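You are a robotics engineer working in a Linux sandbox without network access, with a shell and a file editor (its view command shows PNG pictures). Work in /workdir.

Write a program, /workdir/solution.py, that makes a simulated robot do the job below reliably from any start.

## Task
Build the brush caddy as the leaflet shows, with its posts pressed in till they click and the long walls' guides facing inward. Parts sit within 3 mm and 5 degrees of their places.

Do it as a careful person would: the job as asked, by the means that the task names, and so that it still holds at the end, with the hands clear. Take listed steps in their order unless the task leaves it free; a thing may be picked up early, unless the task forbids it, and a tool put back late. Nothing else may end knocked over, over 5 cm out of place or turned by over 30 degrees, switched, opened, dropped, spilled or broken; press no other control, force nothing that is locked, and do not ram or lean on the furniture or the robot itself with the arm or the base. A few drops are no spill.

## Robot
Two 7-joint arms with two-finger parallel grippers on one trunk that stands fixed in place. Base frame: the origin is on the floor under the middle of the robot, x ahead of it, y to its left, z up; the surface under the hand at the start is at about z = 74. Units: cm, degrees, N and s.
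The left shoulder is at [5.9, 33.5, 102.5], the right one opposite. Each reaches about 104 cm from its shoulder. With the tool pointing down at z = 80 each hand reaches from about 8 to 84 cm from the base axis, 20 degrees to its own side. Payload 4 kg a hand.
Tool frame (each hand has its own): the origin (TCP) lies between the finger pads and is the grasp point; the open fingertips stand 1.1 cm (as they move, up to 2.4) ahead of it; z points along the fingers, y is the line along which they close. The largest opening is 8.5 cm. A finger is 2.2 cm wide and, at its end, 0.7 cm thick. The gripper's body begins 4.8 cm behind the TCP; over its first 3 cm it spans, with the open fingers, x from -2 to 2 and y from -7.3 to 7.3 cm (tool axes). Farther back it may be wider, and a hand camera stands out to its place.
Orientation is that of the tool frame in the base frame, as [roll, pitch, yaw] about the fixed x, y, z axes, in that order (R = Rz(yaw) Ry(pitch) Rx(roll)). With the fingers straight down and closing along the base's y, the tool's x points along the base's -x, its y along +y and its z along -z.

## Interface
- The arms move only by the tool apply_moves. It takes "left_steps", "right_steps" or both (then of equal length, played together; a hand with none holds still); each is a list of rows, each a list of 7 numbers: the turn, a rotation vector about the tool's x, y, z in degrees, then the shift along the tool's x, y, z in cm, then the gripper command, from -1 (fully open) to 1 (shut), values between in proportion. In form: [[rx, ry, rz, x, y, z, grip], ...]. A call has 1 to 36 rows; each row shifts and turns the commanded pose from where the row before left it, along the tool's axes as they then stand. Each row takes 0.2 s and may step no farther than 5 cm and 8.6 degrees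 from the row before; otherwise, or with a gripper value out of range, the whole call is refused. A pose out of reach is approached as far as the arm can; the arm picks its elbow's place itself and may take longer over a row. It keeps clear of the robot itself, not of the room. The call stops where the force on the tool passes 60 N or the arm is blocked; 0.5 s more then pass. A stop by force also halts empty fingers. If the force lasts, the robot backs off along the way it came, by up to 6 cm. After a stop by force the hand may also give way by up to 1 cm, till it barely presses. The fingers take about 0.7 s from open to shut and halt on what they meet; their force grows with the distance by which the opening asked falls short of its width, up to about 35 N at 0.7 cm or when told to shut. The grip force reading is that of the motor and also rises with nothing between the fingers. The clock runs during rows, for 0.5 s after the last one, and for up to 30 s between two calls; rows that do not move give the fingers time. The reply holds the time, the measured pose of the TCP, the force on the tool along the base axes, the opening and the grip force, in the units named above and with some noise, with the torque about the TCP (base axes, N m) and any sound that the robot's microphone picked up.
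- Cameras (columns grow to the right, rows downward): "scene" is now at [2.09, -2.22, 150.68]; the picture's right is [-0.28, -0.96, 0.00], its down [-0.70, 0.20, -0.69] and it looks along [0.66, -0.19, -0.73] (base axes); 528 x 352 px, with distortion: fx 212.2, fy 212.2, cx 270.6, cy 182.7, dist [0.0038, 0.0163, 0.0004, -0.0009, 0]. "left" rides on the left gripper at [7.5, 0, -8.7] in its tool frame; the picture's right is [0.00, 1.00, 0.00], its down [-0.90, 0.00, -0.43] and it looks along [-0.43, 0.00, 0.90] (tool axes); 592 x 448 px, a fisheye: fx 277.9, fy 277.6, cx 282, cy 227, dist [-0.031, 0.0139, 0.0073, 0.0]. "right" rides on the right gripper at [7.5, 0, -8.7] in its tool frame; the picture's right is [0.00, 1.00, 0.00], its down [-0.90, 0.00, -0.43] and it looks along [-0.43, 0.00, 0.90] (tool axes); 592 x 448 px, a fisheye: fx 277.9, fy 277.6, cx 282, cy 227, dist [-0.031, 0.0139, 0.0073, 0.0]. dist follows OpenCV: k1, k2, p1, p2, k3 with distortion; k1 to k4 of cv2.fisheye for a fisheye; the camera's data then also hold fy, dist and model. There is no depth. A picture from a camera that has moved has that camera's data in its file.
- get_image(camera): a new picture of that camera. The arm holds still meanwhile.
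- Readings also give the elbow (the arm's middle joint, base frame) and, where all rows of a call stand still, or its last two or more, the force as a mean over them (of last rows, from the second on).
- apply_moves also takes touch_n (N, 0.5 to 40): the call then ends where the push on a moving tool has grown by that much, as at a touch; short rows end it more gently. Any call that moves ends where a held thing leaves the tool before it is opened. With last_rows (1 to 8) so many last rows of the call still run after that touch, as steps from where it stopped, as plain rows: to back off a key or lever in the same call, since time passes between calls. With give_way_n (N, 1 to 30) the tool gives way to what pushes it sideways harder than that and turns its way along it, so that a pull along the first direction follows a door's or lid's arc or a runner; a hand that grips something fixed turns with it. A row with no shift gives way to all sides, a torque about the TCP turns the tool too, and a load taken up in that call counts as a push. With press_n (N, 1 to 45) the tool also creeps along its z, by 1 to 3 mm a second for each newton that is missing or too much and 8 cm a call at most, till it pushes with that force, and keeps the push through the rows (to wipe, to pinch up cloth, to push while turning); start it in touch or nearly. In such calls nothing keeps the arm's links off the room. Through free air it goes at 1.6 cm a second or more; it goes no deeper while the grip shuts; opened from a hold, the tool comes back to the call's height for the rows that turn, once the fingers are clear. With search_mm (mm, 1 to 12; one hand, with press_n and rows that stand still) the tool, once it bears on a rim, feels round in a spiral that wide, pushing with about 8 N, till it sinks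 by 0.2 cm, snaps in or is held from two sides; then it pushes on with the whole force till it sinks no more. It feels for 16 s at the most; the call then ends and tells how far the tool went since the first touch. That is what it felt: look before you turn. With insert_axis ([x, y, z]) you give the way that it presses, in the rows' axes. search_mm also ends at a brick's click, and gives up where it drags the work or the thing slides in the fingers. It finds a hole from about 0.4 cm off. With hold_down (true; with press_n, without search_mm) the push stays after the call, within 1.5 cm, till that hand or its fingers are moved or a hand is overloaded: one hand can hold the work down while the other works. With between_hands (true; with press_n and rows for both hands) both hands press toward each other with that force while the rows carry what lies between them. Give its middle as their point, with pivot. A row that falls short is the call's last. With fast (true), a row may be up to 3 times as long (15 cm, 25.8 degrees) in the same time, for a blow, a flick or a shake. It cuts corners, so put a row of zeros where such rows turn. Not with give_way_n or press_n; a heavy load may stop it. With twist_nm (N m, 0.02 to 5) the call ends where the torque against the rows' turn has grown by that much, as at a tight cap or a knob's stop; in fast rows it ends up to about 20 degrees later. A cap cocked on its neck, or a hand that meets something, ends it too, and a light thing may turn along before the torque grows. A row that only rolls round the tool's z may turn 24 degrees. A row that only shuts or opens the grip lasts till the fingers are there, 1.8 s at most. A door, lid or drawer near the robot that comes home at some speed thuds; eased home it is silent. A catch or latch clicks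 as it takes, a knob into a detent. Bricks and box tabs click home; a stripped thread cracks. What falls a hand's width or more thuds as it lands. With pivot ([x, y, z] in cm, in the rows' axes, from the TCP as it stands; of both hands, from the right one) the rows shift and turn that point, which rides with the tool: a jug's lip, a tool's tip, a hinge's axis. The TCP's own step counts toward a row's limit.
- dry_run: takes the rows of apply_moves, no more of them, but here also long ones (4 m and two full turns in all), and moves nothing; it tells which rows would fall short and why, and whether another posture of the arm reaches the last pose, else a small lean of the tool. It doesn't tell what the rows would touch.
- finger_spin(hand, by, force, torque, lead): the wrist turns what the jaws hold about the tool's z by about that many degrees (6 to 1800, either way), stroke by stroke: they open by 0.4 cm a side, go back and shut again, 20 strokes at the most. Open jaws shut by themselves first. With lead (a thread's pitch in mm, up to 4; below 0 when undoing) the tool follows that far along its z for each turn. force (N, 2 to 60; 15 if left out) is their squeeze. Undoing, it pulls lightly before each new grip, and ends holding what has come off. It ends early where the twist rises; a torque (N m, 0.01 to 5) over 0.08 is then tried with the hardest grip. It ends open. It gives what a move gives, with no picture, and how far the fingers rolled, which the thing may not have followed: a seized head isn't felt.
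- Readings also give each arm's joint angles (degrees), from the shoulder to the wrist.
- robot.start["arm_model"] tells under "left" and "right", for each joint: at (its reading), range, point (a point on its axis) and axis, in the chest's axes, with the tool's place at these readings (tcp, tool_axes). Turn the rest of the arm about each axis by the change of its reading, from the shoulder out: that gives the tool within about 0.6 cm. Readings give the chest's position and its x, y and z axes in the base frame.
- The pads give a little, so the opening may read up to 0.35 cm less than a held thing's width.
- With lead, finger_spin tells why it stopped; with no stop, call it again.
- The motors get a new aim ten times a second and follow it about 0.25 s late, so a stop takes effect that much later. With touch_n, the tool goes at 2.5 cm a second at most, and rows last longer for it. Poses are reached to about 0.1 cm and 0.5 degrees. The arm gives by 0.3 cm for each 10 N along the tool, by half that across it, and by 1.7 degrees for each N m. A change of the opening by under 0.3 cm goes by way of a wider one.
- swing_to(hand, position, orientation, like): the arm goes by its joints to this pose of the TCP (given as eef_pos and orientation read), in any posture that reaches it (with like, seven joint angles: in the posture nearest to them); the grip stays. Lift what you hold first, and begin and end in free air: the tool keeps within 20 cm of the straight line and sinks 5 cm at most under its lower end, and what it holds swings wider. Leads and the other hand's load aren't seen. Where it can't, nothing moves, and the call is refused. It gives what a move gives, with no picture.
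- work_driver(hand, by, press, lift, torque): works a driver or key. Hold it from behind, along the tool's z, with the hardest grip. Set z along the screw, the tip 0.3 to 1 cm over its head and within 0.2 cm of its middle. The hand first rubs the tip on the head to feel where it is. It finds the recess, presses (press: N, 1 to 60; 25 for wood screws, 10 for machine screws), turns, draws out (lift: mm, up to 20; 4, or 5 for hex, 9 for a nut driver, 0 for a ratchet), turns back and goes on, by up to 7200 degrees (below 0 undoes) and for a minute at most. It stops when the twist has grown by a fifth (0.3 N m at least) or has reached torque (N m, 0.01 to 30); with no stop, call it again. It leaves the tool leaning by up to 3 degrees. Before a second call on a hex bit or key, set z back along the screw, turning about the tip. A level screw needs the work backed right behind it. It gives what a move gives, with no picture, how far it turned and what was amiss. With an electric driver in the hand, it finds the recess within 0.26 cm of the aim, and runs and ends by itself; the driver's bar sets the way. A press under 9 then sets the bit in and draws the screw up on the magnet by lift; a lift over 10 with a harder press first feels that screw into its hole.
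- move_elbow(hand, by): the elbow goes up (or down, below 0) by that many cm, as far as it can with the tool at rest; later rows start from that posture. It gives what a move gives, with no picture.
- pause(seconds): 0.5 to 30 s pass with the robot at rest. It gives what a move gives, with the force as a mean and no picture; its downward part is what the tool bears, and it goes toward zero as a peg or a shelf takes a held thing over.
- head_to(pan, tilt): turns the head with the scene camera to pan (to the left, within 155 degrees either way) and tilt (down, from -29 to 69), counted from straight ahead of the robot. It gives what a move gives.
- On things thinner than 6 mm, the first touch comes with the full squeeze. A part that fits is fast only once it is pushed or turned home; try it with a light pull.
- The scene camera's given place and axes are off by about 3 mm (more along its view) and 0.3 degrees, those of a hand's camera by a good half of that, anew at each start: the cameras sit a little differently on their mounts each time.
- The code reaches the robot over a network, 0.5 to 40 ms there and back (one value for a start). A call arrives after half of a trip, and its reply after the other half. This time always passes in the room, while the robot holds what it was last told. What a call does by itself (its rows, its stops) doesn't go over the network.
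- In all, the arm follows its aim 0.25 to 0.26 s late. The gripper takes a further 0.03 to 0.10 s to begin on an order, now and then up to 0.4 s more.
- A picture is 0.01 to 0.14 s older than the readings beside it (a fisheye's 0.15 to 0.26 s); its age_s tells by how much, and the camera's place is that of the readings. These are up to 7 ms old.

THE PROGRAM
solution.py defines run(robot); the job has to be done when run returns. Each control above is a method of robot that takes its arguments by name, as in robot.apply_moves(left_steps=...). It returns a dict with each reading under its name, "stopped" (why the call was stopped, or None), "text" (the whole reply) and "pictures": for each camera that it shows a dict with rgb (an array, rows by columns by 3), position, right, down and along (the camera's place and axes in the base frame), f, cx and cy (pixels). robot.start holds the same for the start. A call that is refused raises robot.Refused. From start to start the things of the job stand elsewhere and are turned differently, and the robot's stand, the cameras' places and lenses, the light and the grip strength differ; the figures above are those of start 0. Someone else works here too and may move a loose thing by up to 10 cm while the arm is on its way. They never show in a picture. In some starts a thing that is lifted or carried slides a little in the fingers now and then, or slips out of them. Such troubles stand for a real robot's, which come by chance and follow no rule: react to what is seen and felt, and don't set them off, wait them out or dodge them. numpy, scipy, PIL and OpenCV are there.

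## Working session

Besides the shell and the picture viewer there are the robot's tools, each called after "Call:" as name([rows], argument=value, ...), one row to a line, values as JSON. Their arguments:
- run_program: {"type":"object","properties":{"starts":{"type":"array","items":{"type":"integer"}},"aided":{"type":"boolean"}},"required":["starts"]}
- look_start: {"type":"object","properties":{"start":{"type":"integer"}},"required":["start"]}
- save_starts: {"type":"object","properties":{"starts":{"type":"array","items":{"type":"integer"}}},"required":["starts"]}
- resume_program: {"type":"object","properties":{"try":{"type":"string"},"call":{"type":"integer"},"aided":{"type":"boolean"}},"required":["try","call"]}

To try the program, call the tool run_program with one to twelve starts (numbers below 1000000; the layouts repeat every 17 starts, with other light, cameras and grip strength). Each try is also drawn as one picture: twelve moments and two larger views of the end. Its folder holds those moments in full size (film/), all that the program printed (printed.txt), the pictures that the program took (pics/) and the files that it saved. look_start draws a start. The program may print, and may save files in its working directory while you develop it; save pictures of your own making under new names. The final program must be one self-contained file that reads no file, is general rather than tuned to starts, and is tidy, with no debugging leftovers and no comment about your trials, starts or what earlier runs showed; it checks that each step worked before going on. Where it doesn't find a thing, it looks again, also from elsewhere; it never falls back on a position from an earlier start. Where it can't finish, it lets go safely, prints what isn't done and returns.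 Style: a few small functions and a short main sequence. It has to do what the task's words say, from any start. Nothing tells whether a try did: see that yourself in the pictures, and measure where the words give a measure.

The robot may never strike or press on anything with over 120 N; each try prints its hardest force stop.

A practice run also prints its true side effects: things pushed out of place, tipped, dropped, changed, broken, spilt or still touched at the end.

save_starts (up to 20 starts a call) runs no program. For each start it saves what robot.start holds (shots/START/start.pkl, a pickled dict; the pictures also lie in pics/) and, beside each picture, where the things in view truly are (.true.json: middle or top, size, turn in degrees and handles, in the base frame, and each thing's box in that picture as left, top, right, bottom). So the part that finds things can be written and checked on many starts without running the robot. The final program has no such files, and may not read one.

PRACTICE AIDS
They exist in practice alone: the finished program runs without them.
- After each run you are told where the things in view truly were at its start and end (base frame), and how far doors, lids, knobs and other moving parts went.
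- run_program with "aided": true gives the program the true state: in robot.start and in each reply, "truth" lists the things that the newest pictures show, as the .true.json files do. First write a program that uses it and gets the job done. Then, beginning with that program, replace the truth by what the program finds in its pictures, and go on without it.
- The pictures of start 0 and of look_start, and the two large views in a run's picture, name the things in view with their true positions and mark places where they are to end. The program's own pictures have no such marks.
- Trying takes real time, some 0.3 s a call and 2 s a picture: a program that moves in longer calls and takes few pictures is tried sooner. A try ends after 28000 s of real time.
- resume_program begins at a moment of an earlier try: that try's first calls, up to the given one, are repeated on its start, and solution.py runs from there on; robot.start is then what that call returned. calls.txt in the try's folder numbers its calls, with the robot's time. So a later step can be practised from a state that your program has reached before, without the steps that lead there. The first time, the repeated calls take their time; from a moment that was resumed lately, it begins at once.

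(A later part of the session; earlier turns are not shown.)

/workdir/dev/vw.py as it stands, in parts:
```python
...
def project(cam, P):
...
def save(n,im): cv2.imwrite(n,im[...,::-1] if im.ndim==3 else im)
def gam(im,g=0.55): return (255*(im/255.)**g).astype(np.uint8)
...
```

Call:
run_program(starts=[0])

```text
start 0: the program ran to its end; ended at 61 s after 64 calls; force stops 0; side effects: none; picture: runs/003_start0/film.png
truly, at the start (base frame, cm): caddy base middle [55.4, -9.7, 74.8], turned -94.0 degrees; drain grate middle [66.9, -18.2, 75.7], turned -80.0 degrees; long wall panel middle [64.2, 17.0, 78.9], turned -90.0 degrees; end wall panel middle [53.0, 22.8, 78.9], turned -90.0 degrees; long wall panel middle [58.7, 17.0, 78.9], turned -90.0 degrees; end wall panel middle [53.0, 11.2, 78.9], turned -90.0 degrees; dividing panel middle [46.5, 17.0, 78.4], turned -90.0 degrees; top rim middle [58.1, -36.3, 77.0], turned -88.0 degrees; corner post middle [65.9, -27.0, 80.2], turned -88.0 degrees; corner post middle [66.1, -33.0, 80.2], turned -88.0 degrees; corner post middle [66.3, -39.0, 80.2], turned -88.0 degrees; corner post middle [66.5, -45.0, 80.2], turned -88.0 degrees; post block middle [56.3, -36.4, 75.3], turned -88.0 degrees; panel rack middle [54.0, 17.0, 74.9], turned -90.0 degrees; caddy leaflet middle [84.3, -33.9, 87.3], turned -95.0 degrees
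truly, at the end (base frame, cm): caddy base middle [55.4, -9.7, 74.8], turned -94.0 degrees; drain grate middle [66.9, -18.2, 75.7], turned -80.0 degrees; long wall panel middle [64.2, 17.0, 78.9], turned -90.0 degrees; end wall panel middle [53.0, 22.8, 78.9], turned -90.0 degrees; long wall panel middle [58.7, 17.0, 78.9], turned -90.0 degrees; end wall panel middle [53.0, 11.2, 78.9], turned -90.0 degrees; dividing panel middle [46.5, 17.0, 78.4], turned -90.0 degrees; top rim middle [58.1, -36.3, 77.0], turned -88.0 degrees; corner post middle [65.9, -27.0, 80.2], turned -88.0 degrees; corner post middle [66.1, -33.0, 80.2], turned -88.0 degrees; corner post middle [66.3, -39.0, 80.2], turned -88.0 degrees; corner post middle [66.5, -45.0, 80.2], turned -88.0 degrees; panel rack middle [54.0, 17.0, 74.9], turned -90.0 degrees; yellow dishcloth middle [81.1, 1.5, 76.5]; red napkin middle [86.5, 24.0, 75.8]
 49.7, 80.1, -79.8] None [("right joints allow a turn about the tool's z of", [170.0, -270.0])] 39.6
  paused err [-0.43  0.1  -0.01] [ -0.91  -0.28 160.5 ] [-5.0, 54.1, -67.2, 76.2, 49.7, 80.1, -79.8] None [] 40.6
rim err [ 2.5  48.64 -0.29] [ -1.1   -0.53 160.5 ] [40.0, 74.6, -56.0, 1.1, 56.1, 104.0, -60.4] None [("right joints allow a turn about the tool's z of", [110.0, -230.0])] 43.2
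  paused err [ 2.46 48.72 -0.28] [ -1.1   -0.53 160.5 ] [40.1, 74.6, -55.9, 1.1, 56.0, 104.0, -60.5] None [] 44.2
rim err [ 2.32 48.65 -0.21] [ -0.68  -0.6  160.6 ] [38.9, 73.7, -54.3, 4.2, 53.5, 103.1, 28.2] None [("right joints allow a turn about the tool's z of", [200.0, -150.0])] 47.3
  paused err [ 2.32 48.66 -0.16] [ -0.82  -0.58 160.5 ] [38.9, 73.7, -54.3, 4.2, 53.5, 103.1, 28.1] None [] 48.3
rim err [ 2.2  48.73 -0.09] [ -1.01  -0.84 160.5 ] [37.8, 72.7, -53.0, 7.6, 51.7, 101.8, 116.5] None [("right joints allow a turn about the tool's z of", [290.0, -60.0])] 51.2
  paused err [ 2.2  48.71 -0.14] [ -0.99  -0.69 160.3 ] [37.9, 72.7, -53.0, 7.5, 51.7, 101.8, 116.4] None [] 52.2
post err [-1.414e+01  4.559e+01 -2.000e-02] [ -1.12  -0.67 160.3 ] [27.8, 62.1, -55.3, 48.7, 47.4, 85.4, 94.3] None [("right joints allow a turn about the tool's z of", [290.0, -80.0])] 53.8
  paused err [-1.417e+01  4.558e+01 -4.000e-02] [ -0.98  -0.69 160.4 ] [27.8, 62.1, -55.4, 48.7, 47.4, 85.4, 94.3] None [] 54.9
post err [-14.2   45.52  -0.26] [ -1.29  -0.79 160.5 ] [36.1, 55.0, -24.5, 49.9, 20.8, 77.5, -74.6] None [("right joints allow a turn about the tool's z of", [110.0, -260.0])] 60.1
  paused err [-14.2   45.51  -0.3 ] [ -1.12  -0.67 160.6 ] [36.0, 55.1, -24.5, 49.9, 20.9, 77.5, -74.5] None [] 61.1
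t: 61.1
left_eef_pos: [50.06, 34.81, 100.11]
left_orientation: [-180.0, 0.0, -179.9]
left_ft_force: [-0.2, -0.1, -0.2]
left_mean force: [0.35, -0.43, 0.12]
left_wrist_torque: [-0.03, -0.01, -0.01]
left_width: 8.51
left_finger_force: 0.0
left_joint angles: [-23.5, 23.4, -30.5, 89.1, 12.3, 70.9, 171.0]
left_elbow: [20.7, 40.05, 141.09]
right_eef_pos: [51.8, 12.51, 89.7]
right_orientation: [-179.4, -0.7, -19.4]
right_ft_force: [-0.1, 0.1, 1.0]
right_mean force: [0.15, -0.16, 0.12]
right_wrist_torque: [0.03, 0.03, -0.01]
right_width: 8.51
right_finger_force: 0.1
right_joint angles: [36.0, 55.1, -24.5, 49.9, 20.9, 77.5, -74.5]
right_elbow: [34.07, -13.27, 127.07]
chest position: [0.01, 0.01, 102.46]
chest axes: [[1.0, 0.0, 0.0], [0.0, 1.0, 0.0], [0.0, 0.0, 1.0]]
head pan, tilt: [-16.1, 46.5]
```

```bash
cd /workdir; head -62 runs/003_start0/printed.txt | cut -c1-420
```

```text
left 1 left hand would fall short: row 4, 5, 6, 7, 8, 9, 10, 11, 12, 13 (row 4: joint 6, 7 at its end (1 is at the shoulder); short by 0.1 cm and 11.0 degrees; another posture of the arm reaches the last pose) ['stopped', 'text', 'left hand would fall short', 'pictures']
left -1 every row is in reach ['stopped', 'text', 'every row is in reach', 'pictures']
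right 1 every row is in reach ['stopped', 'text', 'every row is in reach', 'pictures']
right -1 right hand would fall short: row 3, 4, 5, 6, 7, 8, 9, 10, 11, 12 (row 3: joint 6, 7 at its end (1 is at the shoulder); short by 0.2 cm and 7.0 degrees; another posture of the arm reaches the last pose) ['stopped', 'text', 'right hand would fall short', 'pictures']
a err [-0.08 -0.12 -0.17] [-0.3  0.1 -0.1] [2.8, 42.0, -47.3, 66.1, 29.8, 83.7, 134.5] None [("right joints allow a turn about the tool's z of", [360.0, -50.0])] 3.7
b err [0.   0.05 0.04] [ 0.  0. -0.] [2.8, 49.7, -43.2, 79.3, 35.2, 64.8, 129.2] None [("right joints allow a turn about the tool's z of", [360.0, -60.0])] 5.0
  paused err [-0.01 -0.02  0.06] [ 0.  0. -0.] [2.7, 49.6, -43.2, 79.5, 35.2, 64.7, 129.2] None [] 6.0
  paused err [-0.01 -0.02  0.05] [ 0.  0. -0.] [2.7, 49.6, -43.2, 79.5, 35.2, 64.7, 129.2] None [] 7.0
zero err [-0.01 -0.02  0.05] [ 0.  0. -0.] [2.7, 49.6, -43.2, 79.5, 35.2, 64.7, 129.2] None [("right joints allow a turn about the tool's z of", [360.0, -60.0])] 7.8
zero err [-0.01 -0.02  0.05] [ 0.  0. -0.] [2.7, 49.6, -43.2, 79.5, 35.2, 64.7, 129.2] None [("right joints allow a turn about the tool's z of", [360.0, -60.0])] 8.5
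zero err [-0.01 -0.02  0.05] [ 0.  0. -0.] [2.7, 49.6, -43.2, 79.5, 35.2, 64.7, 129.2] None [("right joints allow a turn about the tool's z of", [360.0, -60.0])] 9.2
small err [ 0.03 -0.05  0.05] [ 0.  -0.   0.1] [2.7, 49.7, -43.2, 79.3, 35.2, 64.8, 129.4] None [("right joints allow a turn about the tool's z of", [360.0, -60.0])] 9.9
small err [-0.02 -0.05  0.04] [ 0.  0. -0.] [2.7, 49.7, -43.2, 79.3, 35.2, 64.8, 129.3] None [("right joints allow a turn about the tool's z of", [360.0, -60.0])] 10.6
small err [0.01 0.02 0.04] [ 0.  0. -0.] [2.8, 49.8, -43.2, 79.1, 35.2, 64.8, 129.3] None [("right joints allow a turn about the tool's z of", [360.0, -60.0])] 11.3
small err [-0.06  0.07 -0.04] [ 0.  0. -0.] [3.0, 49.8, -43.1, 79.2, 35.2, 64.8, 129.1] None [("right joints allow a turn about the tool's z of", [360.0, -60.0])] 12.0
small err [-0.03  0.05 -0.03] [ 0.  0. -0.] [2.9, 49.8, -43.2, 79.1, 35.2, 64.9, 129.2] None [("right joints allow a turn about the tool's z of", [360.0, -60.0])] 12.8
small err [-0.04  0.05 -0.1 ] [ 0.  0. -0.] [2.9, 49.8, -43.2, 79.1, 35.2, 64.8, 129.2] None [("right joints allow a turn about the tool's z of", [360.0, -60.0])] 13.5
c err [-0.13 -0.19 -0.12] [ 0.  0. -0.] [2.0, 45.6, -45.3, 75.3, 32.3, 72.0, 131.7] None [("right joints allow a turn about the tool's z of", [360.0, -60.0])] 15.1
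  paused err [-0.13 -0.18 -0.11] [ 0.  0. -0.] [2.0, 45.6, -45.3, 75.3, 32.3, 72.0, 131.7] None [] 16.1
y45 err [-0.05  0.01 -0.03] [0.14 0.   0.  ] [-1.5, 49.4, -55.3, 74.7, 40.0, 75.7, 171.6] None [("right joints allow a turn about the tool's z of", [360.0, -10.0])] 18.6
  paused err [-0.04  0.   -0.04] [0.14 0.   0.  ] [-1.5, 49.4, -55.3, 74.7, 40.0, 75.7, 171.6] None [] 19.6
y90 err [-0.16  0.   -0.07] [ -0.05  -0.3  -20.8 ] [-2.5, 83.4, -116.5, 75.2, 90.4, 117.3, 175.0] None [("right joints allow a turn about the tool's z of", [350.0, 0.0])] 21.5
  paused err [-0.16  0.01 -0.04] [ -0.05  -0.3  -20.8 ] [-2.5, 83.3, -116.5, 75.2, 90.4, 117.3, 175.0] None [] 22.5
y135 err [-0.27  0.03 -0.05] [  0.07  -0.31 -65.3 ] [-2.5, 83.3, -116.5, 75.4, 90.3, 117.3, 175.3] None [("right joints allow a turn about the tool's z of", [350.0, 0.0])] 23.2
  paused err [-0.27  0.03 -0.05] [  0.07  -0.31 -65.3 ] [-2.5, 83.3, -116.5, 75.4, 90.3, 117.3, 175.3] None [] 24.2
y180 err [-0.39  0.05 -0.05] [   0.2    -0.29 -110.3 ] [-2.5, 83.3, -116.5, 75.6, 90.2, 117.3, 175.1] None [("right joints allow a turn about the tool's z of", [350.0, 0.0])] 25.0
  paused err [-0.38  0.04 -0.04] [   0.2    -0.29 -110.3 ] [-2.5, 83.3, -116.5, 75.6, 90.2, 117.3, 175.1] None [] 26.0
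y225 err [-0.44  0.06 -0.03] [   0.35   -0.22 -154.8 ] [-2.5, 83.3, -116.5, 75.8, 90.1, 117.3, 175.4] None [("right joints allow a turn about the tool's z of", [350.0, 0.0])] 26.7
  paused err [-0.44  0.06 -0.03] [   0.35   -0.22 -154.8 ] [-2.5, 83.3, -116.5, 75.7, 90.1, 117.3, 175.4] None [] 27.7
y270 err [-0.56  0.09 -0.02] [-4.200e-01  7.000e-02  1.602e+02] [-2.5, 83.3, -116.5, 75.9, 90.0, 117.3, 175.2] None [("right joints allow a turn about the tool's z of", [350.0, 0.0])] 28.4
  paused err [-0.55  0.09 -0.02] [-4.200e-01  7.000e-02  1.602e+02] [-2.5, 83.3, -116.5, 75.9, 90.0, 117.3, 175.2] None [] 29.4
back err [-0.45  0.06 -0.09] [-6.300e-01 -9.000e-02  1.603e+02] [-7.3, 65.4, -86.9, 75.9, 65.8, 93.0, 46.7] None [("right joints allow a turn about the tool's z of", [300.0, -130.0])] 33.4
low err [-0.35  0.1  -0.12] [-5.900e-01  1.000e-01  1.605e+02] [-7.8, 73.3, -81.9, 82.3, 72.7, 84.5, 43.0] None [("right joints allow a turn about the tool's z of", [310.0, -130.0])] 34.5
  paused err [-0.36  0.09 -0.12] [-6.300e-01 -1.000e-01  1.605e+02] [-7.8, 73.2, -81.9, 82.4, 72.7, 84.4, 43.0] None [] 35.5
back err [-0.43  0.1  -0.01] [ -0.91  -0.27 160.4 ] [-5.0, 54.1, -67.2, 76.1, 49.7, 80.1, -79.8] None [("right joints allow a turn about the tool's z of", [170.0, -270.0])] 39.6
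  paused err [-0.43  0.1  -0.01] [ -0.91  -0.28 160.5 ] [-5.0, 54.1, -67.2, 76.2, 49.7, 80.1, -79.8] None [] 40.6
rim err [ 2.5  48.64 -0.29] [ -1.1   -0.53 160.5 ] [40.0, 74.6, -56.0, 1.1, 56.1, 104.0, -60.4] None [("right joints allow a turn about the tool's z of", [110.0, -230.0])] 43.2
  paused err [ 2.46 48.72 -0.28] [ -1.1   -0.53 160.5 ] [40.1, 74.6, -55.9, 1.1, 56.0, 104.0, -60.5] None [] 44.2
rim err [ 2.32 48.65 -0.21] [ -0.68  -0.6  160.6 ] [38.9, 73.7, -54.3, 4.2, 53.5, 103.1, 28.2] None [("right joints allow a turn about the tool's z of", [200.0, -150.0])] 47.3
  paused err [ 2.32 48.66 -0.16] [ -0.82  -0.58 160.5 ] [38.9, 73.7, -54.3, 4.2, 53.5, 103.1, 28.1] None [] 48.3
rim err [ 2.2  48.73 -0.09] [ -1.01  -0.84 160.5 ] [37.8, 72.7, -53.0, 7.6, 51.7, 101.8, 116.5] None [("right joints allow a turn about the tool's z of", [290.0, -60.0])] 51.2
  paused err [ 2.2  48.71 -0.14] [ -0.99  -0.69 160.3 ] [37.9, 72.7, -53.0, 7.5, 51.7, 101.8, 116.4] None [] 52.2
post err [-1.414e+01  4.559e+01 -2.000e-02] [ -1.12  -0.67 160.3 ] [27.8, 62.1, -55.3, 48.7, 47.4, 85.4, 94.3] None [("right joints allow a turn about the tool's z of", [290.0, -80.0])] 53.8
  paused err [-1.417e+01  4.558e+01 -4.000e-02] [ -0.98  -0.69 160.4 ] [27.8, 62.1, -55.4, 48.7, 47.4, 85.4, 94.3] None [] 54.9
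post err [-14.2   45.52  -0.26] [ -1.29  -0.79 160.5 ] [36.1, 55.0, -24.5, 49.9, 20.8, 77.5, -74.6] None [("right joints allow a turn about the tool's z of", [110.0, -260.0])] 60.1
  paused err [-14.2   45.51  -0.3 ] [ -1.12  -0.67 160.6 ] [36.0, 55.1, -24.5, 49.9, 20.9, 77.5, -74.5] None [] 61.1
t: 61.1
left_eef_pos: [50.06, 34.81, 100.11]
left_orientation: [-180.0, 0.0, -179.9]
left_ft_force: [-0.2, -0.1, -0.2]
left_mean force: [0.35, -0.43, 0.12]
left_wrist_torque: [-0.03, -0.01, -0.01]
left_width: 8.51
left_finger_force: 0.0
left_joint angles: [-23.5, 23.4, -30.5, 89.1, 12.3, 70.9, 171.0]
left_elbow: [20.7, 40.05, 141.09]
right_eef_pos: [51.8, 12.51, 89.7]
right_orientation: [-179.4, -0.7, -19.4]
right_ft_force: [-0.1, 0.1, 1.0]
right_mean force: [0.15, -0.16, 0.12]
right_wrist_torque: [0.03, 0.03, -0.01]
right_width: 8.51
```

```bash
cd /workdir; cat > dev/cal1.py <<'EOF'
import sys; sys.path.insert(0,'dev')
from vw import *
from scipy.spatial.transform import Rotation as Rot
from scipy.optimize import least_squares
from scipy.ndimage import map_coordinates, gaussian_filter
np.set_printoptions(precision=3,suppress=True,linewidth=150)
S=pickle.load(open('runs/003_start0/shots.pkl','rb'))
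def adj(cam,c):
    M=np.array([cam['right'],cam['down'],cam['along']]).T
    o=dict(cam); o['position']=cam['position']+M@c[:3]
    M=M@Rot.from_rotvec(c[3:6],degrees=True).as_matrix()
    o['right'],o['down'],o['along']=M.T
    o['f']=cam['f']*(1+c[6]/100);o['fy']=cam['fy']*(1+c[6]/100);o['cx']=cam['cx']+c[7];o['cy']=cam['cy']+c[8]
    return o
def model(q):
    x,y,yaw,z,hx,hy,th=q
    P=[];T=[];N=[];top=[]
    for n,t,a,b in (([1,0],[0,1],hx,hy),([-1,0],[0,1],hx,hy),([0,1],[1,0],hy,hx),([0,-1],[1,0],hy,hx)):
        for s in np.linspace(-.92,.92,24):
            P.append([*(np.array(n)*a+np.array(t)*b*s),0]);T.append([*t,0]);N.append([*n,0])
    R=Rot.from_euler('z',yaw,degrees=True).as_matrix()
    return np.array(P)@R.T+[x,y,z],np.array(T)@R.T,np.array(N)@R.T
def pts(q,cam):
    P,T,N=model(q)
    side=((cam['position']-P)*N).sum(1)>0
    P=P.copy();P[side,2]-=q[6]
    return P,T,N
def measure(cam,q,rng):
    g=cam['rgb'].astype(float).mean(2)
    P,T,N=pts(q,cam)
    u=project(cam,P);t=project(cam,P+.01*T)-u;t/=np.linalg.norm(t,axis=1)[:,None]
    n=t[:,::-1]*[1,-1]; n*=np.sign(((project(cam,P+.01*N)-u)*n).sum(1))[:,None]
    s=np.arange(-rng,rng+.01,.25)
    X=u[:,None,None]+s[None,:,None,None]*n[:,None,None]+np.arange(-3,4)[None,None,:,None]*t[:,None,None]
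    pr=np.median(map_coordinates(g,[X[...,1],X[...,0]],order=3),2)
    from scipy.ndimage import gaussian_filter1d
    d=gaussian_filter1d(pr,3,axis=1,order=1)
    k=np.clip(d.argmax(1),1,len(s)-2);i=np.arange(len(k))
    a,b,c=d[i,k-1],d[i,k],d[i,k+1]
    off=s[k]+.25*np.clip(.5*(a-c)/(a-2*b+c-1e-9),-1,1)
    ok=(b>2.5)&(u[:,1]<270)&(u[:,1]>5)
    return u+off[:,None]*n,n,ok
use=[s for s in S if s[0] in ('p1','y0','y45','y90','low','y0b')]
def fit(use,free):
    v=np.array([55.4,-9.7,-94,75.6,9,5.5,1.6]+[0]*9+[0],float)
    for rng in (9,5,3,3):
        M=[measure(adj(s[1],v[7:]),v[:7],rng) for s in use]
        def res(p,sep=False):
            w=v.copy();w[free]=p
            r=[(((project(adj(s[1],w[7:]),pts(w[:7],adj(s[1],w[7:]))[0])-m[0])*m[1]).sum(1)+w[16])[m[2]] for s,m in zip(use,M)]
            return r if sep else np.concatenate(r)
        o=least_squares(res,v[free],loss='cauchy',f_scale=.3); v[free]=o.x
    print('obj',v[:7],'cam',v[7:]); print('   rms',[ (s[0],len(r),round(float(np.median(np.abs(r))*1.48),2)) for s,r in zip(use,res(o.x,True))])
    return v
for s in S[:12]:
    print(s[0],s[3][0],s[1]['age_s'],end=' '); fit([s],[0,1,2,3])
fit(use,[0,1,2,3,7,8,9,10,11,12])
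fit(use,[0,1,2,3,7,8,9,10,11,12,16])
fit(use,[0,1,2,3,7,8,9,10,11,12,13,16])
fit(use,[0,1,2,3,7,8,9,10,11,12,13,14,15,16])
fit(use,[0,1,2,3,4,5,7,8,9,10,11,12,13,14,15,16])
EOF
python3 dev/cal1.py
```

```text
nopause [55.4  -9.65 86.04] 0.155 obj [ 55.527  -9.876 -94.153  75.061   9.      5.5     1.6  ] cam [0. 0. 0. 0. 0. 0. 0. 0. 0. 0.]
   rms [('nopause', 90, 0.23)]
p1 [55.39 -9.72 86.06] 0.181 obj [ 55.475  -9.996 -94.172  74.99    9.      5.5     1.6  ] cam [0. 0. 0. 0. 0. 0. 0. 0. 0. 0.]
   rms [('p1', 92, 0.22)]
p2 [55.39 -9.72 86.05] 0.153 obj [ 55.474  -9.999 -94.175  74.99    9.      5.5     1.6  ] cam [0. 0. 0. 0. 0. 0. 0. 0. 0. 0.]
   rms [('p2', 91, 0.24)]
y0 [55.27 -9.88 91.89] 0.166 obj [ 55.452 -10.026 -94.198  74.938   9.      5.5     1.6  ] cam [0. 0. 0. 0. 0. 0. 0. 0. 0. 0.]
   rms [('y0', 90, 0.17)]
y45 [55.36 -9.7  91.96] 0.174 obj [ 55.618  -9.913 -94.203  74.971   9.      5.5     1.6  ] cam [0. 0. 0. 0. 0. 0. 0. 0. 0. 0.]
   rms [('y45', 89, 0.11)]
y90 [55.24 -9.69 91.96] 0.165 obj [ 55.688  -9.771 -94.199  74.956   9.      5.5     1.6  ] cam [0. 0. 0. 0. 0. 0. 0. 0. 0. 0.]
   rms [('y90', 76, 0.13)]
y135 [55.13 -9.67 91.95] 0.164 obj [ 55.687  -9.778 -94.24   74.986   9.      5.5     1.6  ] cam [0. 0. 0. 0. 0. 0. 0. 0. 0. 0.]
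   rms [('y135', 76, 0.17)]
y180 [55.02 -9.66 91.96] 0.153 obj [ 55.691  -9.793 -94.261  74.989   9.      5.5     1.6  ] cam [0. 0. 0. 0. 0. 0. 0. 0. 0. 0.]
   rms [('y180', 79, 0.16)]
y225 [54.96 -9.64 91.97] 0.162 obj [ 55.706  -9.757 -94.245  74.989   9.      5.5     1.6  ] cam [0. 0. 0. 0. 0. 0. 0. 0. 0. 0.]
   rms [('y225', 77, 0.14)]
y270 [54.85 -9.61 91.98] 0.185 obj [ 55.688  -9.763 -94.279  74.957   9.      5.5     1.6  ] cam [0. 0. 0. 0. 0. 0. 0. 0. 0. 0.]
   rms [('y270', 77, 0.15)]
low [55.04 -9.61 81.88] 0.175 obj [ 55.173  -9.911 -94.214  74.983   9.      5.5     1.6  ] cam [0. 0. 0. 0. 0. 0. 0. 0. 0. 0.]
   rms [('low', 51, 0.12)]
y0b [54.97 -9.6  91.99] 0.182 obj [ 55.454  -9.383 -94.214  75.046   9.      5.5     1.6  ] cam [0. 0. 0. 0. 0. 0. 0. 0. 0. 0.]
   rms [('y0b', 72, 0.1)]
obj [ 55.384  -9.684 -89.997  72.348   9.      5.5     1.6  ] cam [-0.387 -1.379  2.349 -0.436  2.092 -3.688  0.     0.     0.     0.   ]
   rms [('p1', 92, 0.22), ('y0', 90, 0.24), ('y45', 89, 0.25), ('y90', 77, 0.13), ('low', 51, 0.12), ('y0b', 72, 0.13)]
obj [ 55.377  -9.688 -89.986  72.885   9.      5.5     1.6  ] cam [-0.393 -1.15   1.91  -0.412  2.107 -3.7    0.     0.     0.    -0.165]
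   rms [('p1', 92, 0.2), ('y0', 90, 0.19), ('y45', 89, 0.22), ('y90', 76, 0.15), ('low', 51, 0.12), ('y0b', 72, 0.13)]
obj [ 55.377  -9.687 -90.184  72.391   9.      5.5     1.6  ] cam [-0.369 -1.349  2.3   -0.368  2.024 -3.523  0.369  0.     0.    -0.29 ]
   rms [('p1', 92, 0.18), ('y0', 90, 0.2), ('y45', 89, 0.26), ('y90', 75, 0.14), ('low', 51, 0.12), ('y0b', 72, 0.13)]
obj [ 55.375  -9.684 -89.562  72.149   9.      5.5     1.6  ] cam [-0.471 -1.473  2.543 -0.006  1.663 -4.127  0.285 -3.15  -2.094 -0.287]
   rms [('p1', 92, 0.17), ('y0', 90, 0.19), ('y45', 90, 0.2), ('y90', 75, 0.12), ('low', 51, 0.12), ('y0b', 72, 0.12)]
obj [ 55.373  -9.682 -89.031  72.507   8.999   5.479   1.6  ] cam [-0.522 -1.386  2.354  0.297  1.978 -4.615 -0.689 -2.464 -4.419  0.186]
   rms [('p1', 92, 0.18), ('y0', 90, 0.19), ('y45', 90, 0.2), ('y90', 76, 0.14), ('low', 51, 0.13), ('y0b', 72, 0.12)]
```

```bash
cd /workdir; cat > dev/lib1.py <<'EOF'
import numpy as np, pickle, cv2
from scipy.spatial.transform import Rotation as Rot
np.set_printoptions(precision=2,suppress=True,linewidth=200)
DOWN = np.diag([-1.0, 1.0, -1.0])
def rz(d): return Rot.from_euler('z', d, degrees=True).as_matrix()
def ry(d): return Rot.from_euler('y', d, degrees=True).as_matrix()
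def rx(d): return Rot.from_euler('x', d, degrees=True).as_matrix()
def tool(yaw,tilt=0,roll=0): return rz(yaw)@ry(-tilt)@rx(roll)@DOWN
class Arm:
    def __init__(s, robot, name):
        s.robot, s.name = robot, name
        s.side=1 if name=='left' else -1
        s.r = robot.start; s.grip=-1.0
    @property
    def p(s): return np.array(s.r[s.name+'_eef_pos'], float)
    @property
    def R(s): return Rot.from_euler('xyz', s.r[s.name+'_orientation'], degrees=True).as_matrix()
    def split(s,R):
        y=np.degrees(np.arctan2(-R[0,1],R[1,1]))
        y=s.side*((s.side*y+60)%360-60)
        return y,Rot.from_matrix(rz(-y)@R@DOWN).as_rotvec()
    def rows(s,p,R,step=4.5):
        p0,R0=s.p,s.R
        (y0,t0),(y1,t1)=s.split(R0),s.split(R)
        n=int(max(1,np.ceil(np.linalg.norm(p-p0)/step),np.ceil((abs(y1-y0)+np.degrees(np.linalg.norm(t1-t0)))/8.3)))
        rows=[];Rc=R0
        for k in np.arange(1,n+1)/n:
            Rn=rz(y0+k*(y1-y0))@Rot.from_rotvec(t0+k*(t1-t0)).as_matrix()@DOWN
            rows.append([*Rot.from_matrix(Rc.T@Rn).as_rotvec(degrees=True),*(Rc.T@(p-p0)/n),s.grip]); Rc=Rn
        return [[float(x) for x in r] for r in rows]
    def send(s,rows,**kw):
        for i in range(0,len(rows),36):
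            s.r = s.robot.apply_moves(**{s.name+'_steps':rows[i:i+36]}, **kw)
        return s.r
    def go(s,p,R=None,step=4.5,still=0,**kw):
        p=np.array(p,float); R = s.R if R is None else R
        s.send(s.rows(p,R,step)+[[0,0,0,0,0,0,s.grip]]*still,**kw)
        print(s.name,'go',p,'err',s.p-p,Rot.from_matrix(s.R@R.T).as_rotvec(degrees=True),s.r[s.name+'_joint angles'],s.r['stopped'],s.r[s.name+'_ft_force'],s.r[s.name+'_width'])
        return s.r
    def fingers(s,w):
        s.grip=1-2*w/8.5
        s.send([[0,0,0,0,0,0,s.grip]]); print('width',s.r[s.name+'_width'],s.r[s.name+'_finger_force'])
    def look(s,target,dist,R):
        along=R@np.array([-0.43,0,0.903])
        return s.go(np.array(target)-along*dist-R@np.array([7.5,0,-8.7]),R)
def extra(r):
    return [l for l in r['text'].split('\n') if not l.startswith(('left_','right_','chest','head','t:','left joints','right joints'))]
EOF
cat dev/lib1.py > solution.py; cat >> solution.py <<'EOF'
def run(robot):
    L,A=Arm(robot,'left'),Arm(robot,'right')
    shots=[]
    def snap(a,tag):
        a.r=robot.pause(seconds=0.5)
        r=robot.get_image(camera=a.name)
        shots.append((tag,r['pictures'][a.name],r.get('truth'),(L.p,L.R,A.p,A.R)))
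    B=np.array([55.4,-9.7,75.6])
    for a,o in ((A,L),(L,A)):
        o.go([48,o.side*33,103],tool(o.side*20))
        s=a.side
        for i,(y,t,r,d) in enumerate(((0,0,0,30),(0,35,0,27),(s*60,30,0,27),(s*90,0,s*-25,27),(s*180,-35,0,27),(s*250,0,s*20,27),(s*120,0,s*-20,22))):
            a.look(B,d,tool(y,t,r)); snap(a,a.name+str(i))
        a.go(a.p+[0,0,8])
    L.go([48,33,103],tool(20))
    A.go([66.1,-33,95],tool(2)); A.fingers(4); A.go([66.1,-33,84.2],step=2); snap(A,'pre'); A.fingers(0); snap(A,'grip')
    A.go([66.1,-33,87],step=1); A.go([66.1,-33,98]);  A.go([55,-9,100]); snap(A,'held')
    L.look([55,-9,94],19,tool(-45,50)); snap(L,'side'); 
    A.go([55,-9,103],tool(-45)); snap(L,'side2')
    A.go([55,-9,100],tool(-45,30)); snap(L,'side3')
    L.go([48,33,103],tool(20))
    c,s_=np.cos(np.radians(-94.2)),np.sin(np.radians(-94.2))
    q=np.array([55.38,-9.68])+np.array([[c,-s_],[s_,c]])@[7.4,-3.9]
    A.go([*q,88],tool(-4.2));A.go([*q,85.6]); snap(A,'hover')
    r=A.go([*q,83],step=.2,touch_n=4); print(extra(r)); snap(A,'touch')
    r=A.send([[0,0,0,0,0,0,1]]*5,press_n=40,search_mm=4); print(r['text']); snap(A,'pressed')
    A.fingers(4); A.go(A.p+[0,0,8]); snap(A,'done')
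    pickle.dump(shots,open('shots.pkl','wb'))
EOF
```

```text
(no output)
```

Call:
run_program(starts=[0], aided=true)

```text
start 0: the program ran to its end; ended at 123 s after 84 calls; force stops 0; side effects: none; picture: runs/004_start0/film.png
truly, at the start (base frame, cm): caddy base middle [55.4, -9.7, 74.8], turned -94.0 degrees; drain grate middle [66.9, -18.2, 75.7], turned -80.0 degrees; long wall panel middle [64.2, 17.0, 78.9], turned -90.0 degrees; end wall panel middle [53.0, 22.8, 78.9], turned -90.0 degrees; long wall panel middle [58.7, 17.0, 78.9], turned -90.0 degrees; end wall panel middle [53.0, 11.2, 78.9], turned -90.0 degrees; dividing panel middle [46.5, 17.0, 78.4], turned -90.0 degrees; top rim middle [58.1, -36.3, 77.0], turned -88.0 degrees; corner post middle [65.9, -27.0, 80.2], turned -88.0 degrees; corner post middle [66.1, -33.0, 80.2], turned -88.0 degrees; corner post middle [66.3, -39.0, 80.2], turned -88.0 degrees; corner post middle [66.5, -45.0, 80.2], turned -88.0 degrees; post block middle [56.3, -36.4, 75.3], turned -88.0 degrees; panel rack middle [54.0, 17.0, 74.9], turned -90.0 degrees; caddy leaflet middle [84.3, -33.9, 87.3], turned -95.0 degrees
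truly, at the end (base frame, cm): caddy base middle [55.4, -9.7, 74.8], turned -94.0 degrees; drain grate middle [66.9, -18.2, 75.7], turned -80.0 degrees; long wall panel middle [64.2, 17.0, 78.9], turned -90.0 degrees; end wall panel middle [53.0, 22.8, 78.9], turned -90.0 degrees; long wall panel middle [58.7, 17.0, 78.9], turned -90.0 degrees; end wall panel middle [53.0, 11.2, 78.9], turned -90.0 degrees; dividing panel middle [46.5, 17.0, 78.4], turned -90.0 degrees; top rim middle [58.1, -36.3, 77.0], turned -88.0 degrees; corner post middle [66.0, -27.0, 80.2], turned -88.0 degrees; corner post middle [52.2, -12.3, 76.6], turned 28.0 degrees; corner post middle [66.4, -39.0, 80.2], turned -88.0 degrees; corner post middle [66.6, -45.0, 80.2], turned -88.0 degrees; post block middle [56.3, -36.4, 75.3], turned -88.0 degrees; panel rack middle [54.0, 17.0, 74.9], turned -90.0 degrees; caddy leaflet middle [84.3, -33.9, 87.3], turned -95.0 degrees; yellow dishcloth middle [81.1, 1.5, 76.5]
1 -0.1 ] [6.4, 40.0, -41.0, 66.3, 25.7, 82.1, 138.1] None [0.1, -0.3, 0.0] 1.99
left go [50.11 -4.11 98.92] err [ 0.15  0.17 -0.14] [0.   0.28 0.17] [32.9, 18.7, -4.0, 119.9, 34.7, -9.7, 151.8] None [0.8, 0.4, 0.0] 8.51
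right go [ 55.  -9. 103.] err [ 0.08 -0.08  0.07] [-0.28  0.14  0.4 ] [11.3, 37.1, -30.5, 61.5, 18.0, 85.9, 97.5] None [-0.1, -0.1, -0.2] 1.99
right go [ 55.  -9. 100.] err [ 0.59 -0.05  1.99] [ 5.23  3.38 -0.46] [26.1, 32.7, -22.1, 74.0, 36.7, 77.1, 80.3] None [7.8, -6.3, 28.8] 1.99
left go [ 48.  33. 103.] err [ 0.67 -1.02  1.34] [-1.54  0.72 -0.19] [-7.0, 17.8, -9.7, 86.0, 1.4, 77.2, 157.5] None [-0.5, 0.5, -1.3] 8.51
right go [ 50.95 -16.77  88.  ] err [ 0.21 -1.33 -1.6 ] [-4.93 -3.16  0.16] [-0.8, 38.7, -36.0, 96.5, 34.1, 55.2, 126.4] None [1.2, 0.0, 0.7] 1.99
right go [ 50.95 -16.77  85.6 ] err [-0.02 -0.09 -0.01] [-0.21 -0.19 -0.01] [1.3, 39.5, -35.3, 96.7, 34.8, 54.5, 124.2] None [-0.2, 0.6, -0.1] 1.99
right go [ 50.95 -16.77  83.  ] err [0.03 0.09 2.03] [0. 0. 0.] [1.6, 40.1, -35.0, 96.7, 35.2, 53.8, 123.8] stopped in row 5 (right hand): the force on the tool changed by as much as was asked; the commanded pose now lies on the row's line, as far along as the tool got [-1.0, -0.1, 0.1] 1.99
["stopped in row 5 (right hand): the force on the tool changed by as much as was asked; the commanded pose now lies on the row's line, as far along as the tool got"]
t: 118.4
left_eef_pos: [48.66, 31.94, 104.36]
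left_orientation: [-178.9, -1.1, -160.3]
left_ft_force: [0.1, 0.3, -0.3]
left_mean force: [0.01, -0.06, 0.0]
left_wrist_torque: [-0.07, -0.02, -0.02]
left_width: 8.51
left_finger_force: 0.1
left_joint angles: [-6.8, 17.7, -9.8, 86.0, 1.6, 77.1, 157.4]
left_elbow: [18.61, 34.89, 142.76]
right_eef_pos: [51.04, -17.06, 84.99]
right_orientation: [-175.3, 4.2, 176.0]
right_ft_force: [1.8, 0.0, 8.9]
right_mean force: [-0.34, 0.39, 7.61]
right_wrist_torque: [-0.03, -0.09, 0.01]
right_width: 1.99
right_finger_force: 34.5
right_joint angles: [1.1, 39.8, -35.0, 97.5, 35.8, 53.0, 123.4]
right_elbow: [32.59, -33.04, 135.06]
right joints allow a turn about the tool's z of: [360.0, -70.0]
the right tool went since the first touch: [0.04, -0.41, -0.01]
chest position: [-0.0, 0.01, 102.46]
chest axes: [[1.0, 0.0, 0.0001], [0.0, 1.0, -0.0001], [-0.0001, 0.0001, 1.0]]
head pan, tilt: [-16.1, 46.5]
width 4.01 0.0
right go [ 51.01 -17.08  93.01] err [ 0.03 -0.23 -0.33] [0.11 0.19 0.21] [-1.8, 34.0, -39.3, 91.6, 30.2, 63.9, 129.4] None [-0.4, -0.1, -0.5] 4.01
```

```bash
cd /workdir; head -32 runs/004_start0/printed.txt | cut -c1-200; python3 -c "
import sys; sys.path.insert(0,'dev')
from vw import *
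S={s[0]:s for s in pickle.load(open('runs/004_start0/shots.pkl','rb'))}
ims=[gam(S[k][1]['rgb'][::-1,::-1],.6) for k in ('pre','held','side','side2','side3','hover')]
save('/tmp/a.png',np.vstack([np.hstack(ims[:3]),np.hstack(ims[3:])]))
"
```

```text
left go [ 48.  33. 103.] err [-0.06 -0.09  0.03] [-0.06 -0.13 -0.3 ] [-19.7, 18.4, -26.8, 89.6, 8.4, 73.9, 152.0] None [-0.1, 0.5, -0.3] 8.51
right go [50.   -9.7  93.99] err [-0.06 -0.01 -0.16] [-0.2  0.  -0. ] [0.7, 39.4, -47.7, 84.0, 30.1, 70.0, 127.6] None [1.0, 0.2, 0.4] 8.51
right go [43.04 -9.7  86.09] err [ 0.12 -0.08  0.03] [ 0.08 -0.1  -0.24] [36.0, 27.1, -18.2, 131.2, 93.5, 34.6, 42.8] None [0.2, -1.2, 0.2] 8.51
right go [49.7   0.17 87.13] err [-0.29  0.26 -0.05] [-0.17  0.1   0.2 ] [43.8, 50.9, -17.8, 70.9, 41.1, 79.3, 48.2] None [1.2, 0.0, -0.3] 8.51
right go [48.77 -5.59 89.81] err [-0.    0.    0.23] [0.2 0.  0.1] [33.7, 26.4, -11.9, 109.3, 43.2, 33.3, 12.1] None [0.9, 0.3, -0.8] 8.51
right go [49.77 -9.7  90.8 ] err [-0.04 -0.03 -0.13] [-0.  -0.2 -0.1] [69.9, 25.5, 37.4, 122.0, 34.5, 11.0, -71.7] None [-0.1, 1.0, 1.3] 8.51
right go [ 51.77 -15.4   90.34] err [-0.03 -0.06 -0.08] [ 0.13 -0.06 -0.1 ] [33.8, 22.5, 16.9, 112.8, -15.4, 26.2, -76.6] None [-0.3, 0.0, -0.6] 8.51
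right go [53.07 -6.09 86.09] err [-0.05  0.01  0.11] [0.01 0.22 0.2 ] [37.6, 38.0, -4.1, 92.4, 29.7, 46.8, -0.5] None [0.1, 0.3, 0.9] 8.51
right go [53.01 -6.07 94.08] err [-0.06  0.05 -0.01] [0.14 0.04 0.1 ] [36.2, 32.1, -6.4, 86.6, 26.4, 57.8, 5.1] None [-0.3, -0.8, -0.1] 8.51
right go [ 48. -33. 103.] err [0.09 0.01 0.18] [ 0.22  0.03 -0.2 ] [-30.1, 21.5, -42.4, 88.6, 14.6, 75.6, 145.8] None [0.2, -0.9, 0.4] 8.51
left go [50.   -9.7  93.99] err [0.1  0.13 0.18] [0.  0.  0.3] [31.9, 49.8, -30.2, 54.3, 22.9, 80.9, 123.3] None [-0.7, -0.5, -0.9] 8.51
left go [43.04 -9.7  86.09] err [ 0.07 -0.19 -0.25] [-0.08  0.4   0.04] [67.8, 39.1, 3.7, 100.1, 52.4, 37.3, 72.9] None [-0.1, -0.3, 0.0] 8.51
left go [ 49.7  -19.57  87.13] err [-2.45  3.44 -0.56] [  1.39  -1.31 -21.35] [65.3, 59.6, 2.8, 50.6, 29.2, 78.9, 69.5] None [-0.3, 1.0, -0.9] 8.51
left go [ 48.77 -13.81  89.81] err [0.08 0.16 0.08] [-0.1 -0.   0.1] [63.2, 42.1, 10.5, 78.5, 18.7, 47.1, 22.4] None [0.9, -0.4, -0.7] 8.51
left go [49.77 -9.7  90.8 ] err [ 0.08 -0.12  0.1 ] [ 0.08 -0.   -0.04] [84.6, 43.0, 43.8, 92.3, -0.2, 31.9, -54.8] None [1.5, 0.2, -0.4] 8.51
left go [51.77 -4.   90.34] err [ 0.07  0.11 -0.15] [-0.2  -0.25  0.  ] [70.2, 39.0, 44.9, 93.3, -32.8, 40.5, -84.9] None [-0.2, 0.7, -0.2] 8.51
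left go [ 53.07 -13.31  86.09] err [-0.06 -0.   -0.01] [-0.01  0.22  0.1 ] [61.9, 56.1, 20.9, 55.9, 2.5, 66.5, 8.6] None [0.2, 0.5, -0.4] 8.51
left go [ 53.   -13.28  94.06] err [-0.13 -0.1   0.13] [-0.09 -0.05 -0.1 ] [61.1, 52.0, 20.5, 48.8, 3.3, 77.1, 10.7] None [-0.1, 0.8, -0.3] 8.51
left go [ 48.  33. 103.] err [-0.1 -0.1  0.1] [ 0.2  -0.25  0.  ] [-0.4, 16.0, -0.6, 90.4, 0.4, 73.4, 159.7] None [0.0, -0.2, -0.4] 8.51
right go [ 66.1 -33.   95. ] err [ 0.07 -0.01  0.24] [-0.19 -0.31 -0.1 ] [-16.1, 49.5, -39.8, 56.9, 29.7, 82.0, 165.2] None [-0.2, 0.1, -0.6] 8.51
width 3.99 0.1
right go [ 66.1 -33.   84.2] err [-0.12 -0.13 -0.14] [0. 0. 0.] [-17.0, 55.3, -37.3, 67.4, 33.0, 67.2, 161.5] None [-0.6, 0.0, 0.2] 3.99
width 1.99 35.1
right go [ 66.1 -33.   87. ] err [ 0.01  0.05 -0.08] [0. 0. 0.] [-16.8, 53.6, -38.1, 65.2, 31.9, 70.8, 162.3] None [0.4, -0.7, -0.7] 1.99
right go [ 66.1 -33.   98. ] err [-0.14 -0.03  0.07] [0.1 0.  0. ] [-15.6, 48.2, -39.9, 53.8, 28.8, 85.9, 166.3] None [-0.2, 0.3, 0.0] 1.99
right go [ 55.  -9. 100.] err [-0.03  0.09 -0.02] [-0.2  -0.11 -0.1 ] [6.4, 40.0, -41.0, 66.3, 25.7, 82.1, 138.1] None [0.1, -0.3, 0.0] 1.99
left go [50.11 -4.11 98.92] err [ 0.15  0.17 -0.14] [0.   0.28 0.17] [32.9, 18.7, -4.0, 119.9, 34.7, -9.7, 151.8] None [0.8, 0.4, 0.0] 8.51
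right go [ 55.  -9. 103.] err [ 0.08 -0.08  0.07] [-0.28  0.14  0.4 ] [11.3, 37.1, -30.5, 61.5, 18.0, 85.9, 97.5] None [-0.1, -0.1, -0.2] 1.99
right go [ 55.  -9. 100.] err [ 0.59 -0.05  1.99] [ 5.23  3.38 -0.46] [26.1, 32.7, -22.1, 74.0, 36.7, 77.1, 80.3] None [7.8, -6.3, 28.8] 1.99
left go [ 48.  33. 103.] err [ 0.67 -1.02  1.34] [-1.54  0.72 -0.19] [-7.0, 17.8, -9.7, 86.0, 1.4, 77.2, 157.5] None [-0.5, 0.5, -1.3] 8.51
right go [ 50.95 -16.77  88.  ] err [ 0.21 -1.33 -1.6 ] [-4.93 -3.16  0.16] [-0.8, 38.7, -36.0, 96.5, 34.1, 55.2, 126.4] None [1.2, 0.0, 0.7] 1.99
right go [ 50.95 -16.77  85.6 ] err [-0.02 -0.09 -0.01] [-0.21 -0.19 -0.01] [1.3, 39.5, -35.3, 96.7, 34.8, 54.5, 124.2] None [-0.2, 0.6, -0.1] 1.99
```

View /tmp/a.png

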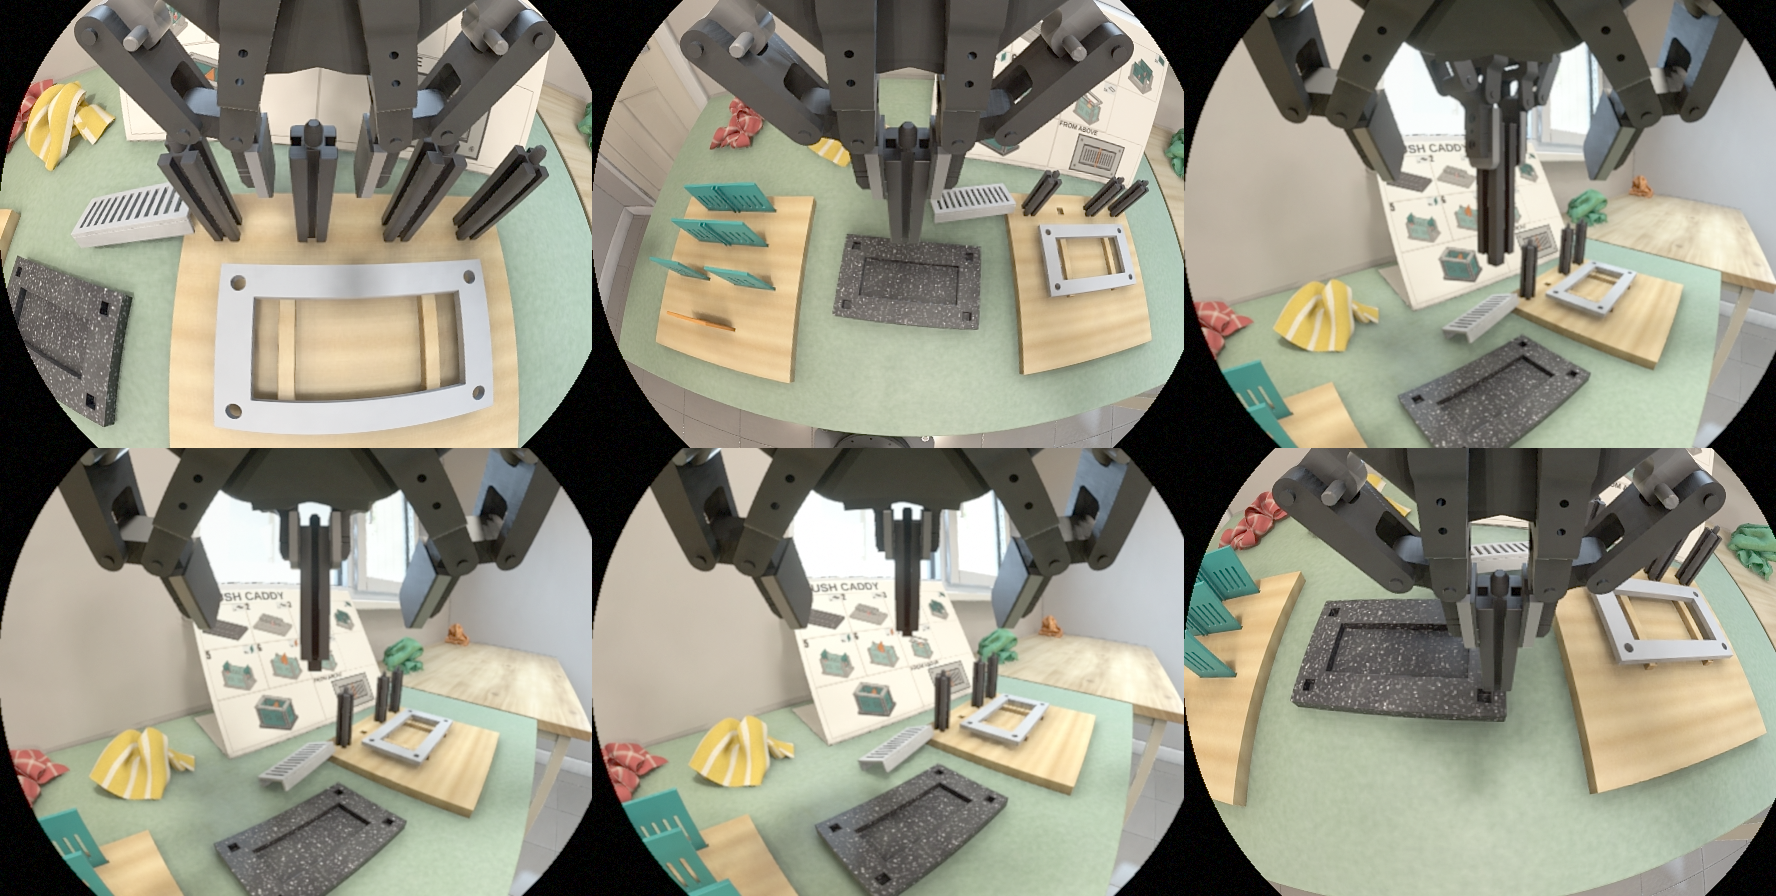

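```bash
cd /workdir; sed -e '/^S=pickle/d' -e '/^use=/d' -e '/^for s in S\[:12/,$d' dev/cal1.py > dev/calf.py; cat > dev/cal2.py <<'EOF'
exec(open('dev/calf.py').read())
S=pickle.load(open('runs/004_start0/shots.pkl','rb'))
for h in ('right','left'):
    use=[s for s in S if s[0].startswith(h)]
    fit(use,[0,1,2,3,7,8,9,10,11,12])
    fit(use,[0,1,2,3,7,8,9,10,11,12,16])
    fit(use,[0,1,2,3,7,8,9,10,11,12,13,14,15,16])
    v=fit(use,[0,1,2,3,7,8,9,10,11,12,16])
    pickle.dump(v,open(f'/tmp/cal_{h}.pkl','wb'))
    for s in use:
        w=v.copy(); cam=adj(s[1],v[7:]); m=measure(cam,v[:7],3)
        def res(p):
            w[:4]=p; return (((project(cam,pts(w[:7],cam)[0])-m[0])*m[1]).sum(1)+w[16])[m[2]]
        print('    ',s[0],least_squares(res,v[:4],loss='cauchy',f_scale=.3).x-v[:4])
EOF
python3 dev/cal2.py
```

```text
obj [ 55.428  -9.694 -94.311  75.553   9.      5.5     1.6  ] cam [ 0.131 -0.11  -0.612 -0.554  0.367  0.183  0.     0.     0.     0.   ]
   rms [('right0', 90, 0.27), ('right1', 88, 0.31), ('right2', 95, 0.71), ('right3', 64, 0.43), ('right4', 67, 0.29), ('right5', 63, 0.2), ('right6', 47, 0.17)]
obj [ 55.388  -9.713 -94.034  75.735   9.      5.5     1.6  ] cam [ 0.178 -0.075 -0.372 -0.588  0.29  -0.093  0.     0.     0.    -1.105]
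   rms [('right0', 88, 0.32), ('right1', 88, 0.42), ('right2', 92, 0.19), ('right3', 64, 0.64), ('right4', 67, 0.24), ('right5', 64, 0.26), ('right6', 47, 0.32)]
obj [ 55.393  -9.712 -93.954  75.722   9.      5.5     1.6  ] cam [ 0.207 -0.066 -0.739  1.426  1.828 -0.082  1.73   7.817 -9.675 -1.384]
   rms [('right0', 88, 0.21), ('right1', 88, 0.31), ('right2', 92, 0.11), ('right3', 64, 0.45), ('right4', 67, 0.26), ('right5', 64, 0.29), ('right6', 48, 0.17)]
obj [ 55.388  -9.713 -94.034  75.735   9.      5.5     1.6  ] cam [ 0.178 -0.075 -0.372 -0.588  0.29  -0.093  0.     0.     0.    -1.105]
   rms [('right0', 88, 0.32), ('right1', 88, 0.42), ('right2', 92, 0.19), ('right3', 64, 0.64), ('right4', 67, 0.24), ('right5', 64, 0.26), ('right6', 47, 0.32)]
     right0 [-0.019  0.007 -0.001  0.095]
     right1 [ 0.113  0.001 -0.014 -0.053]
     right2 [ 0.02  -0.043  0.054 -0.041]
     right3 [-0.04   0.047 -0.046 -0.005]
     right4 [-0.009 -0.017 -0.051  0.013]
     right5 [-0.03  -0.029  0.004  0.095]
     right6 [ 0.028 -0.018  0.076 -0.075]
obj [ 55.433  -9.691 -93.874  75.489   9.      5.5     1.6  ] cam [-0.124 -0.205 -0.2   -0.296  0.397  0.023  0.     0.     0.     0.   ]
   rms [('left0', 93, 0.27), ('left1', 86, 0.28), ('left2', 96, 0.62), ('left3', 55, 0.16), ('left4', 67, 0.34), ('left5', 49, 0.18), ('left6', 59, 0.38)]
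obj [ 55.404  -9.688 -93.986  75.672   9.      5.5     1.6  ] cam [-0.071 -0.187  0.053 -0.362  0.294  0.105  0.     0.     0.    -1.169]
   rms [('left0', 91, 0.38), ('left1', 85, 0.26), ('left2', 96, 0.27), ('left3', 55, 0.21), ('left4', 67, 0.27), ('left5', 49, 0.32), ('left6', 58, 0.23)]
obj [ 55.413  -9.691 -93.854  75.643   9.      5.5     1.6  ] cam [ -0.078  -0.278  -0.019   2.527   0.551   0.003   0.406   1.183 -14.617  -1.168]
   rms [('left0', 90, 0.34), ('left1', 86, 0.3), ('left2', 96, 0.25), ('left3', 55, 0.2), ('left4', 67, 0.24), ('left5', 48, 0.24), ('left6', 60, 0.24)]
obj [ 55.404  -9.688 -93.986  75.672   9.      5.5     1.6  ] cam [-0.071 -0.187  0.053 -0.362  0.294  0.105  0.     0.     0.    -1.169]
   rms [('left0', 91, 0.38), ('left1', 85, 0.26), ('left2', 96, 0.27), ('left3', 55, 0.21), ('left4', 67, 0.27), ('left5', 49, 0.32), ('left6', 58, 0.23)]
     left0 [-0.042  0.007 -0.01   0.103]
     left1 [ 0.082 -0.005  0.012 -0.052]
     left2 [ 0.06   0.019 -0.001 -0.04 ]
     left3 [-0.063 -0.012 -0.028  0.069]
     left4 [-0.018  0.014 -0.078  0.015]
     left5 [-0.035  0.022  0.004  0.11 ]
     left6 [ 0.007 -0.007  0.002 -0.018]
```

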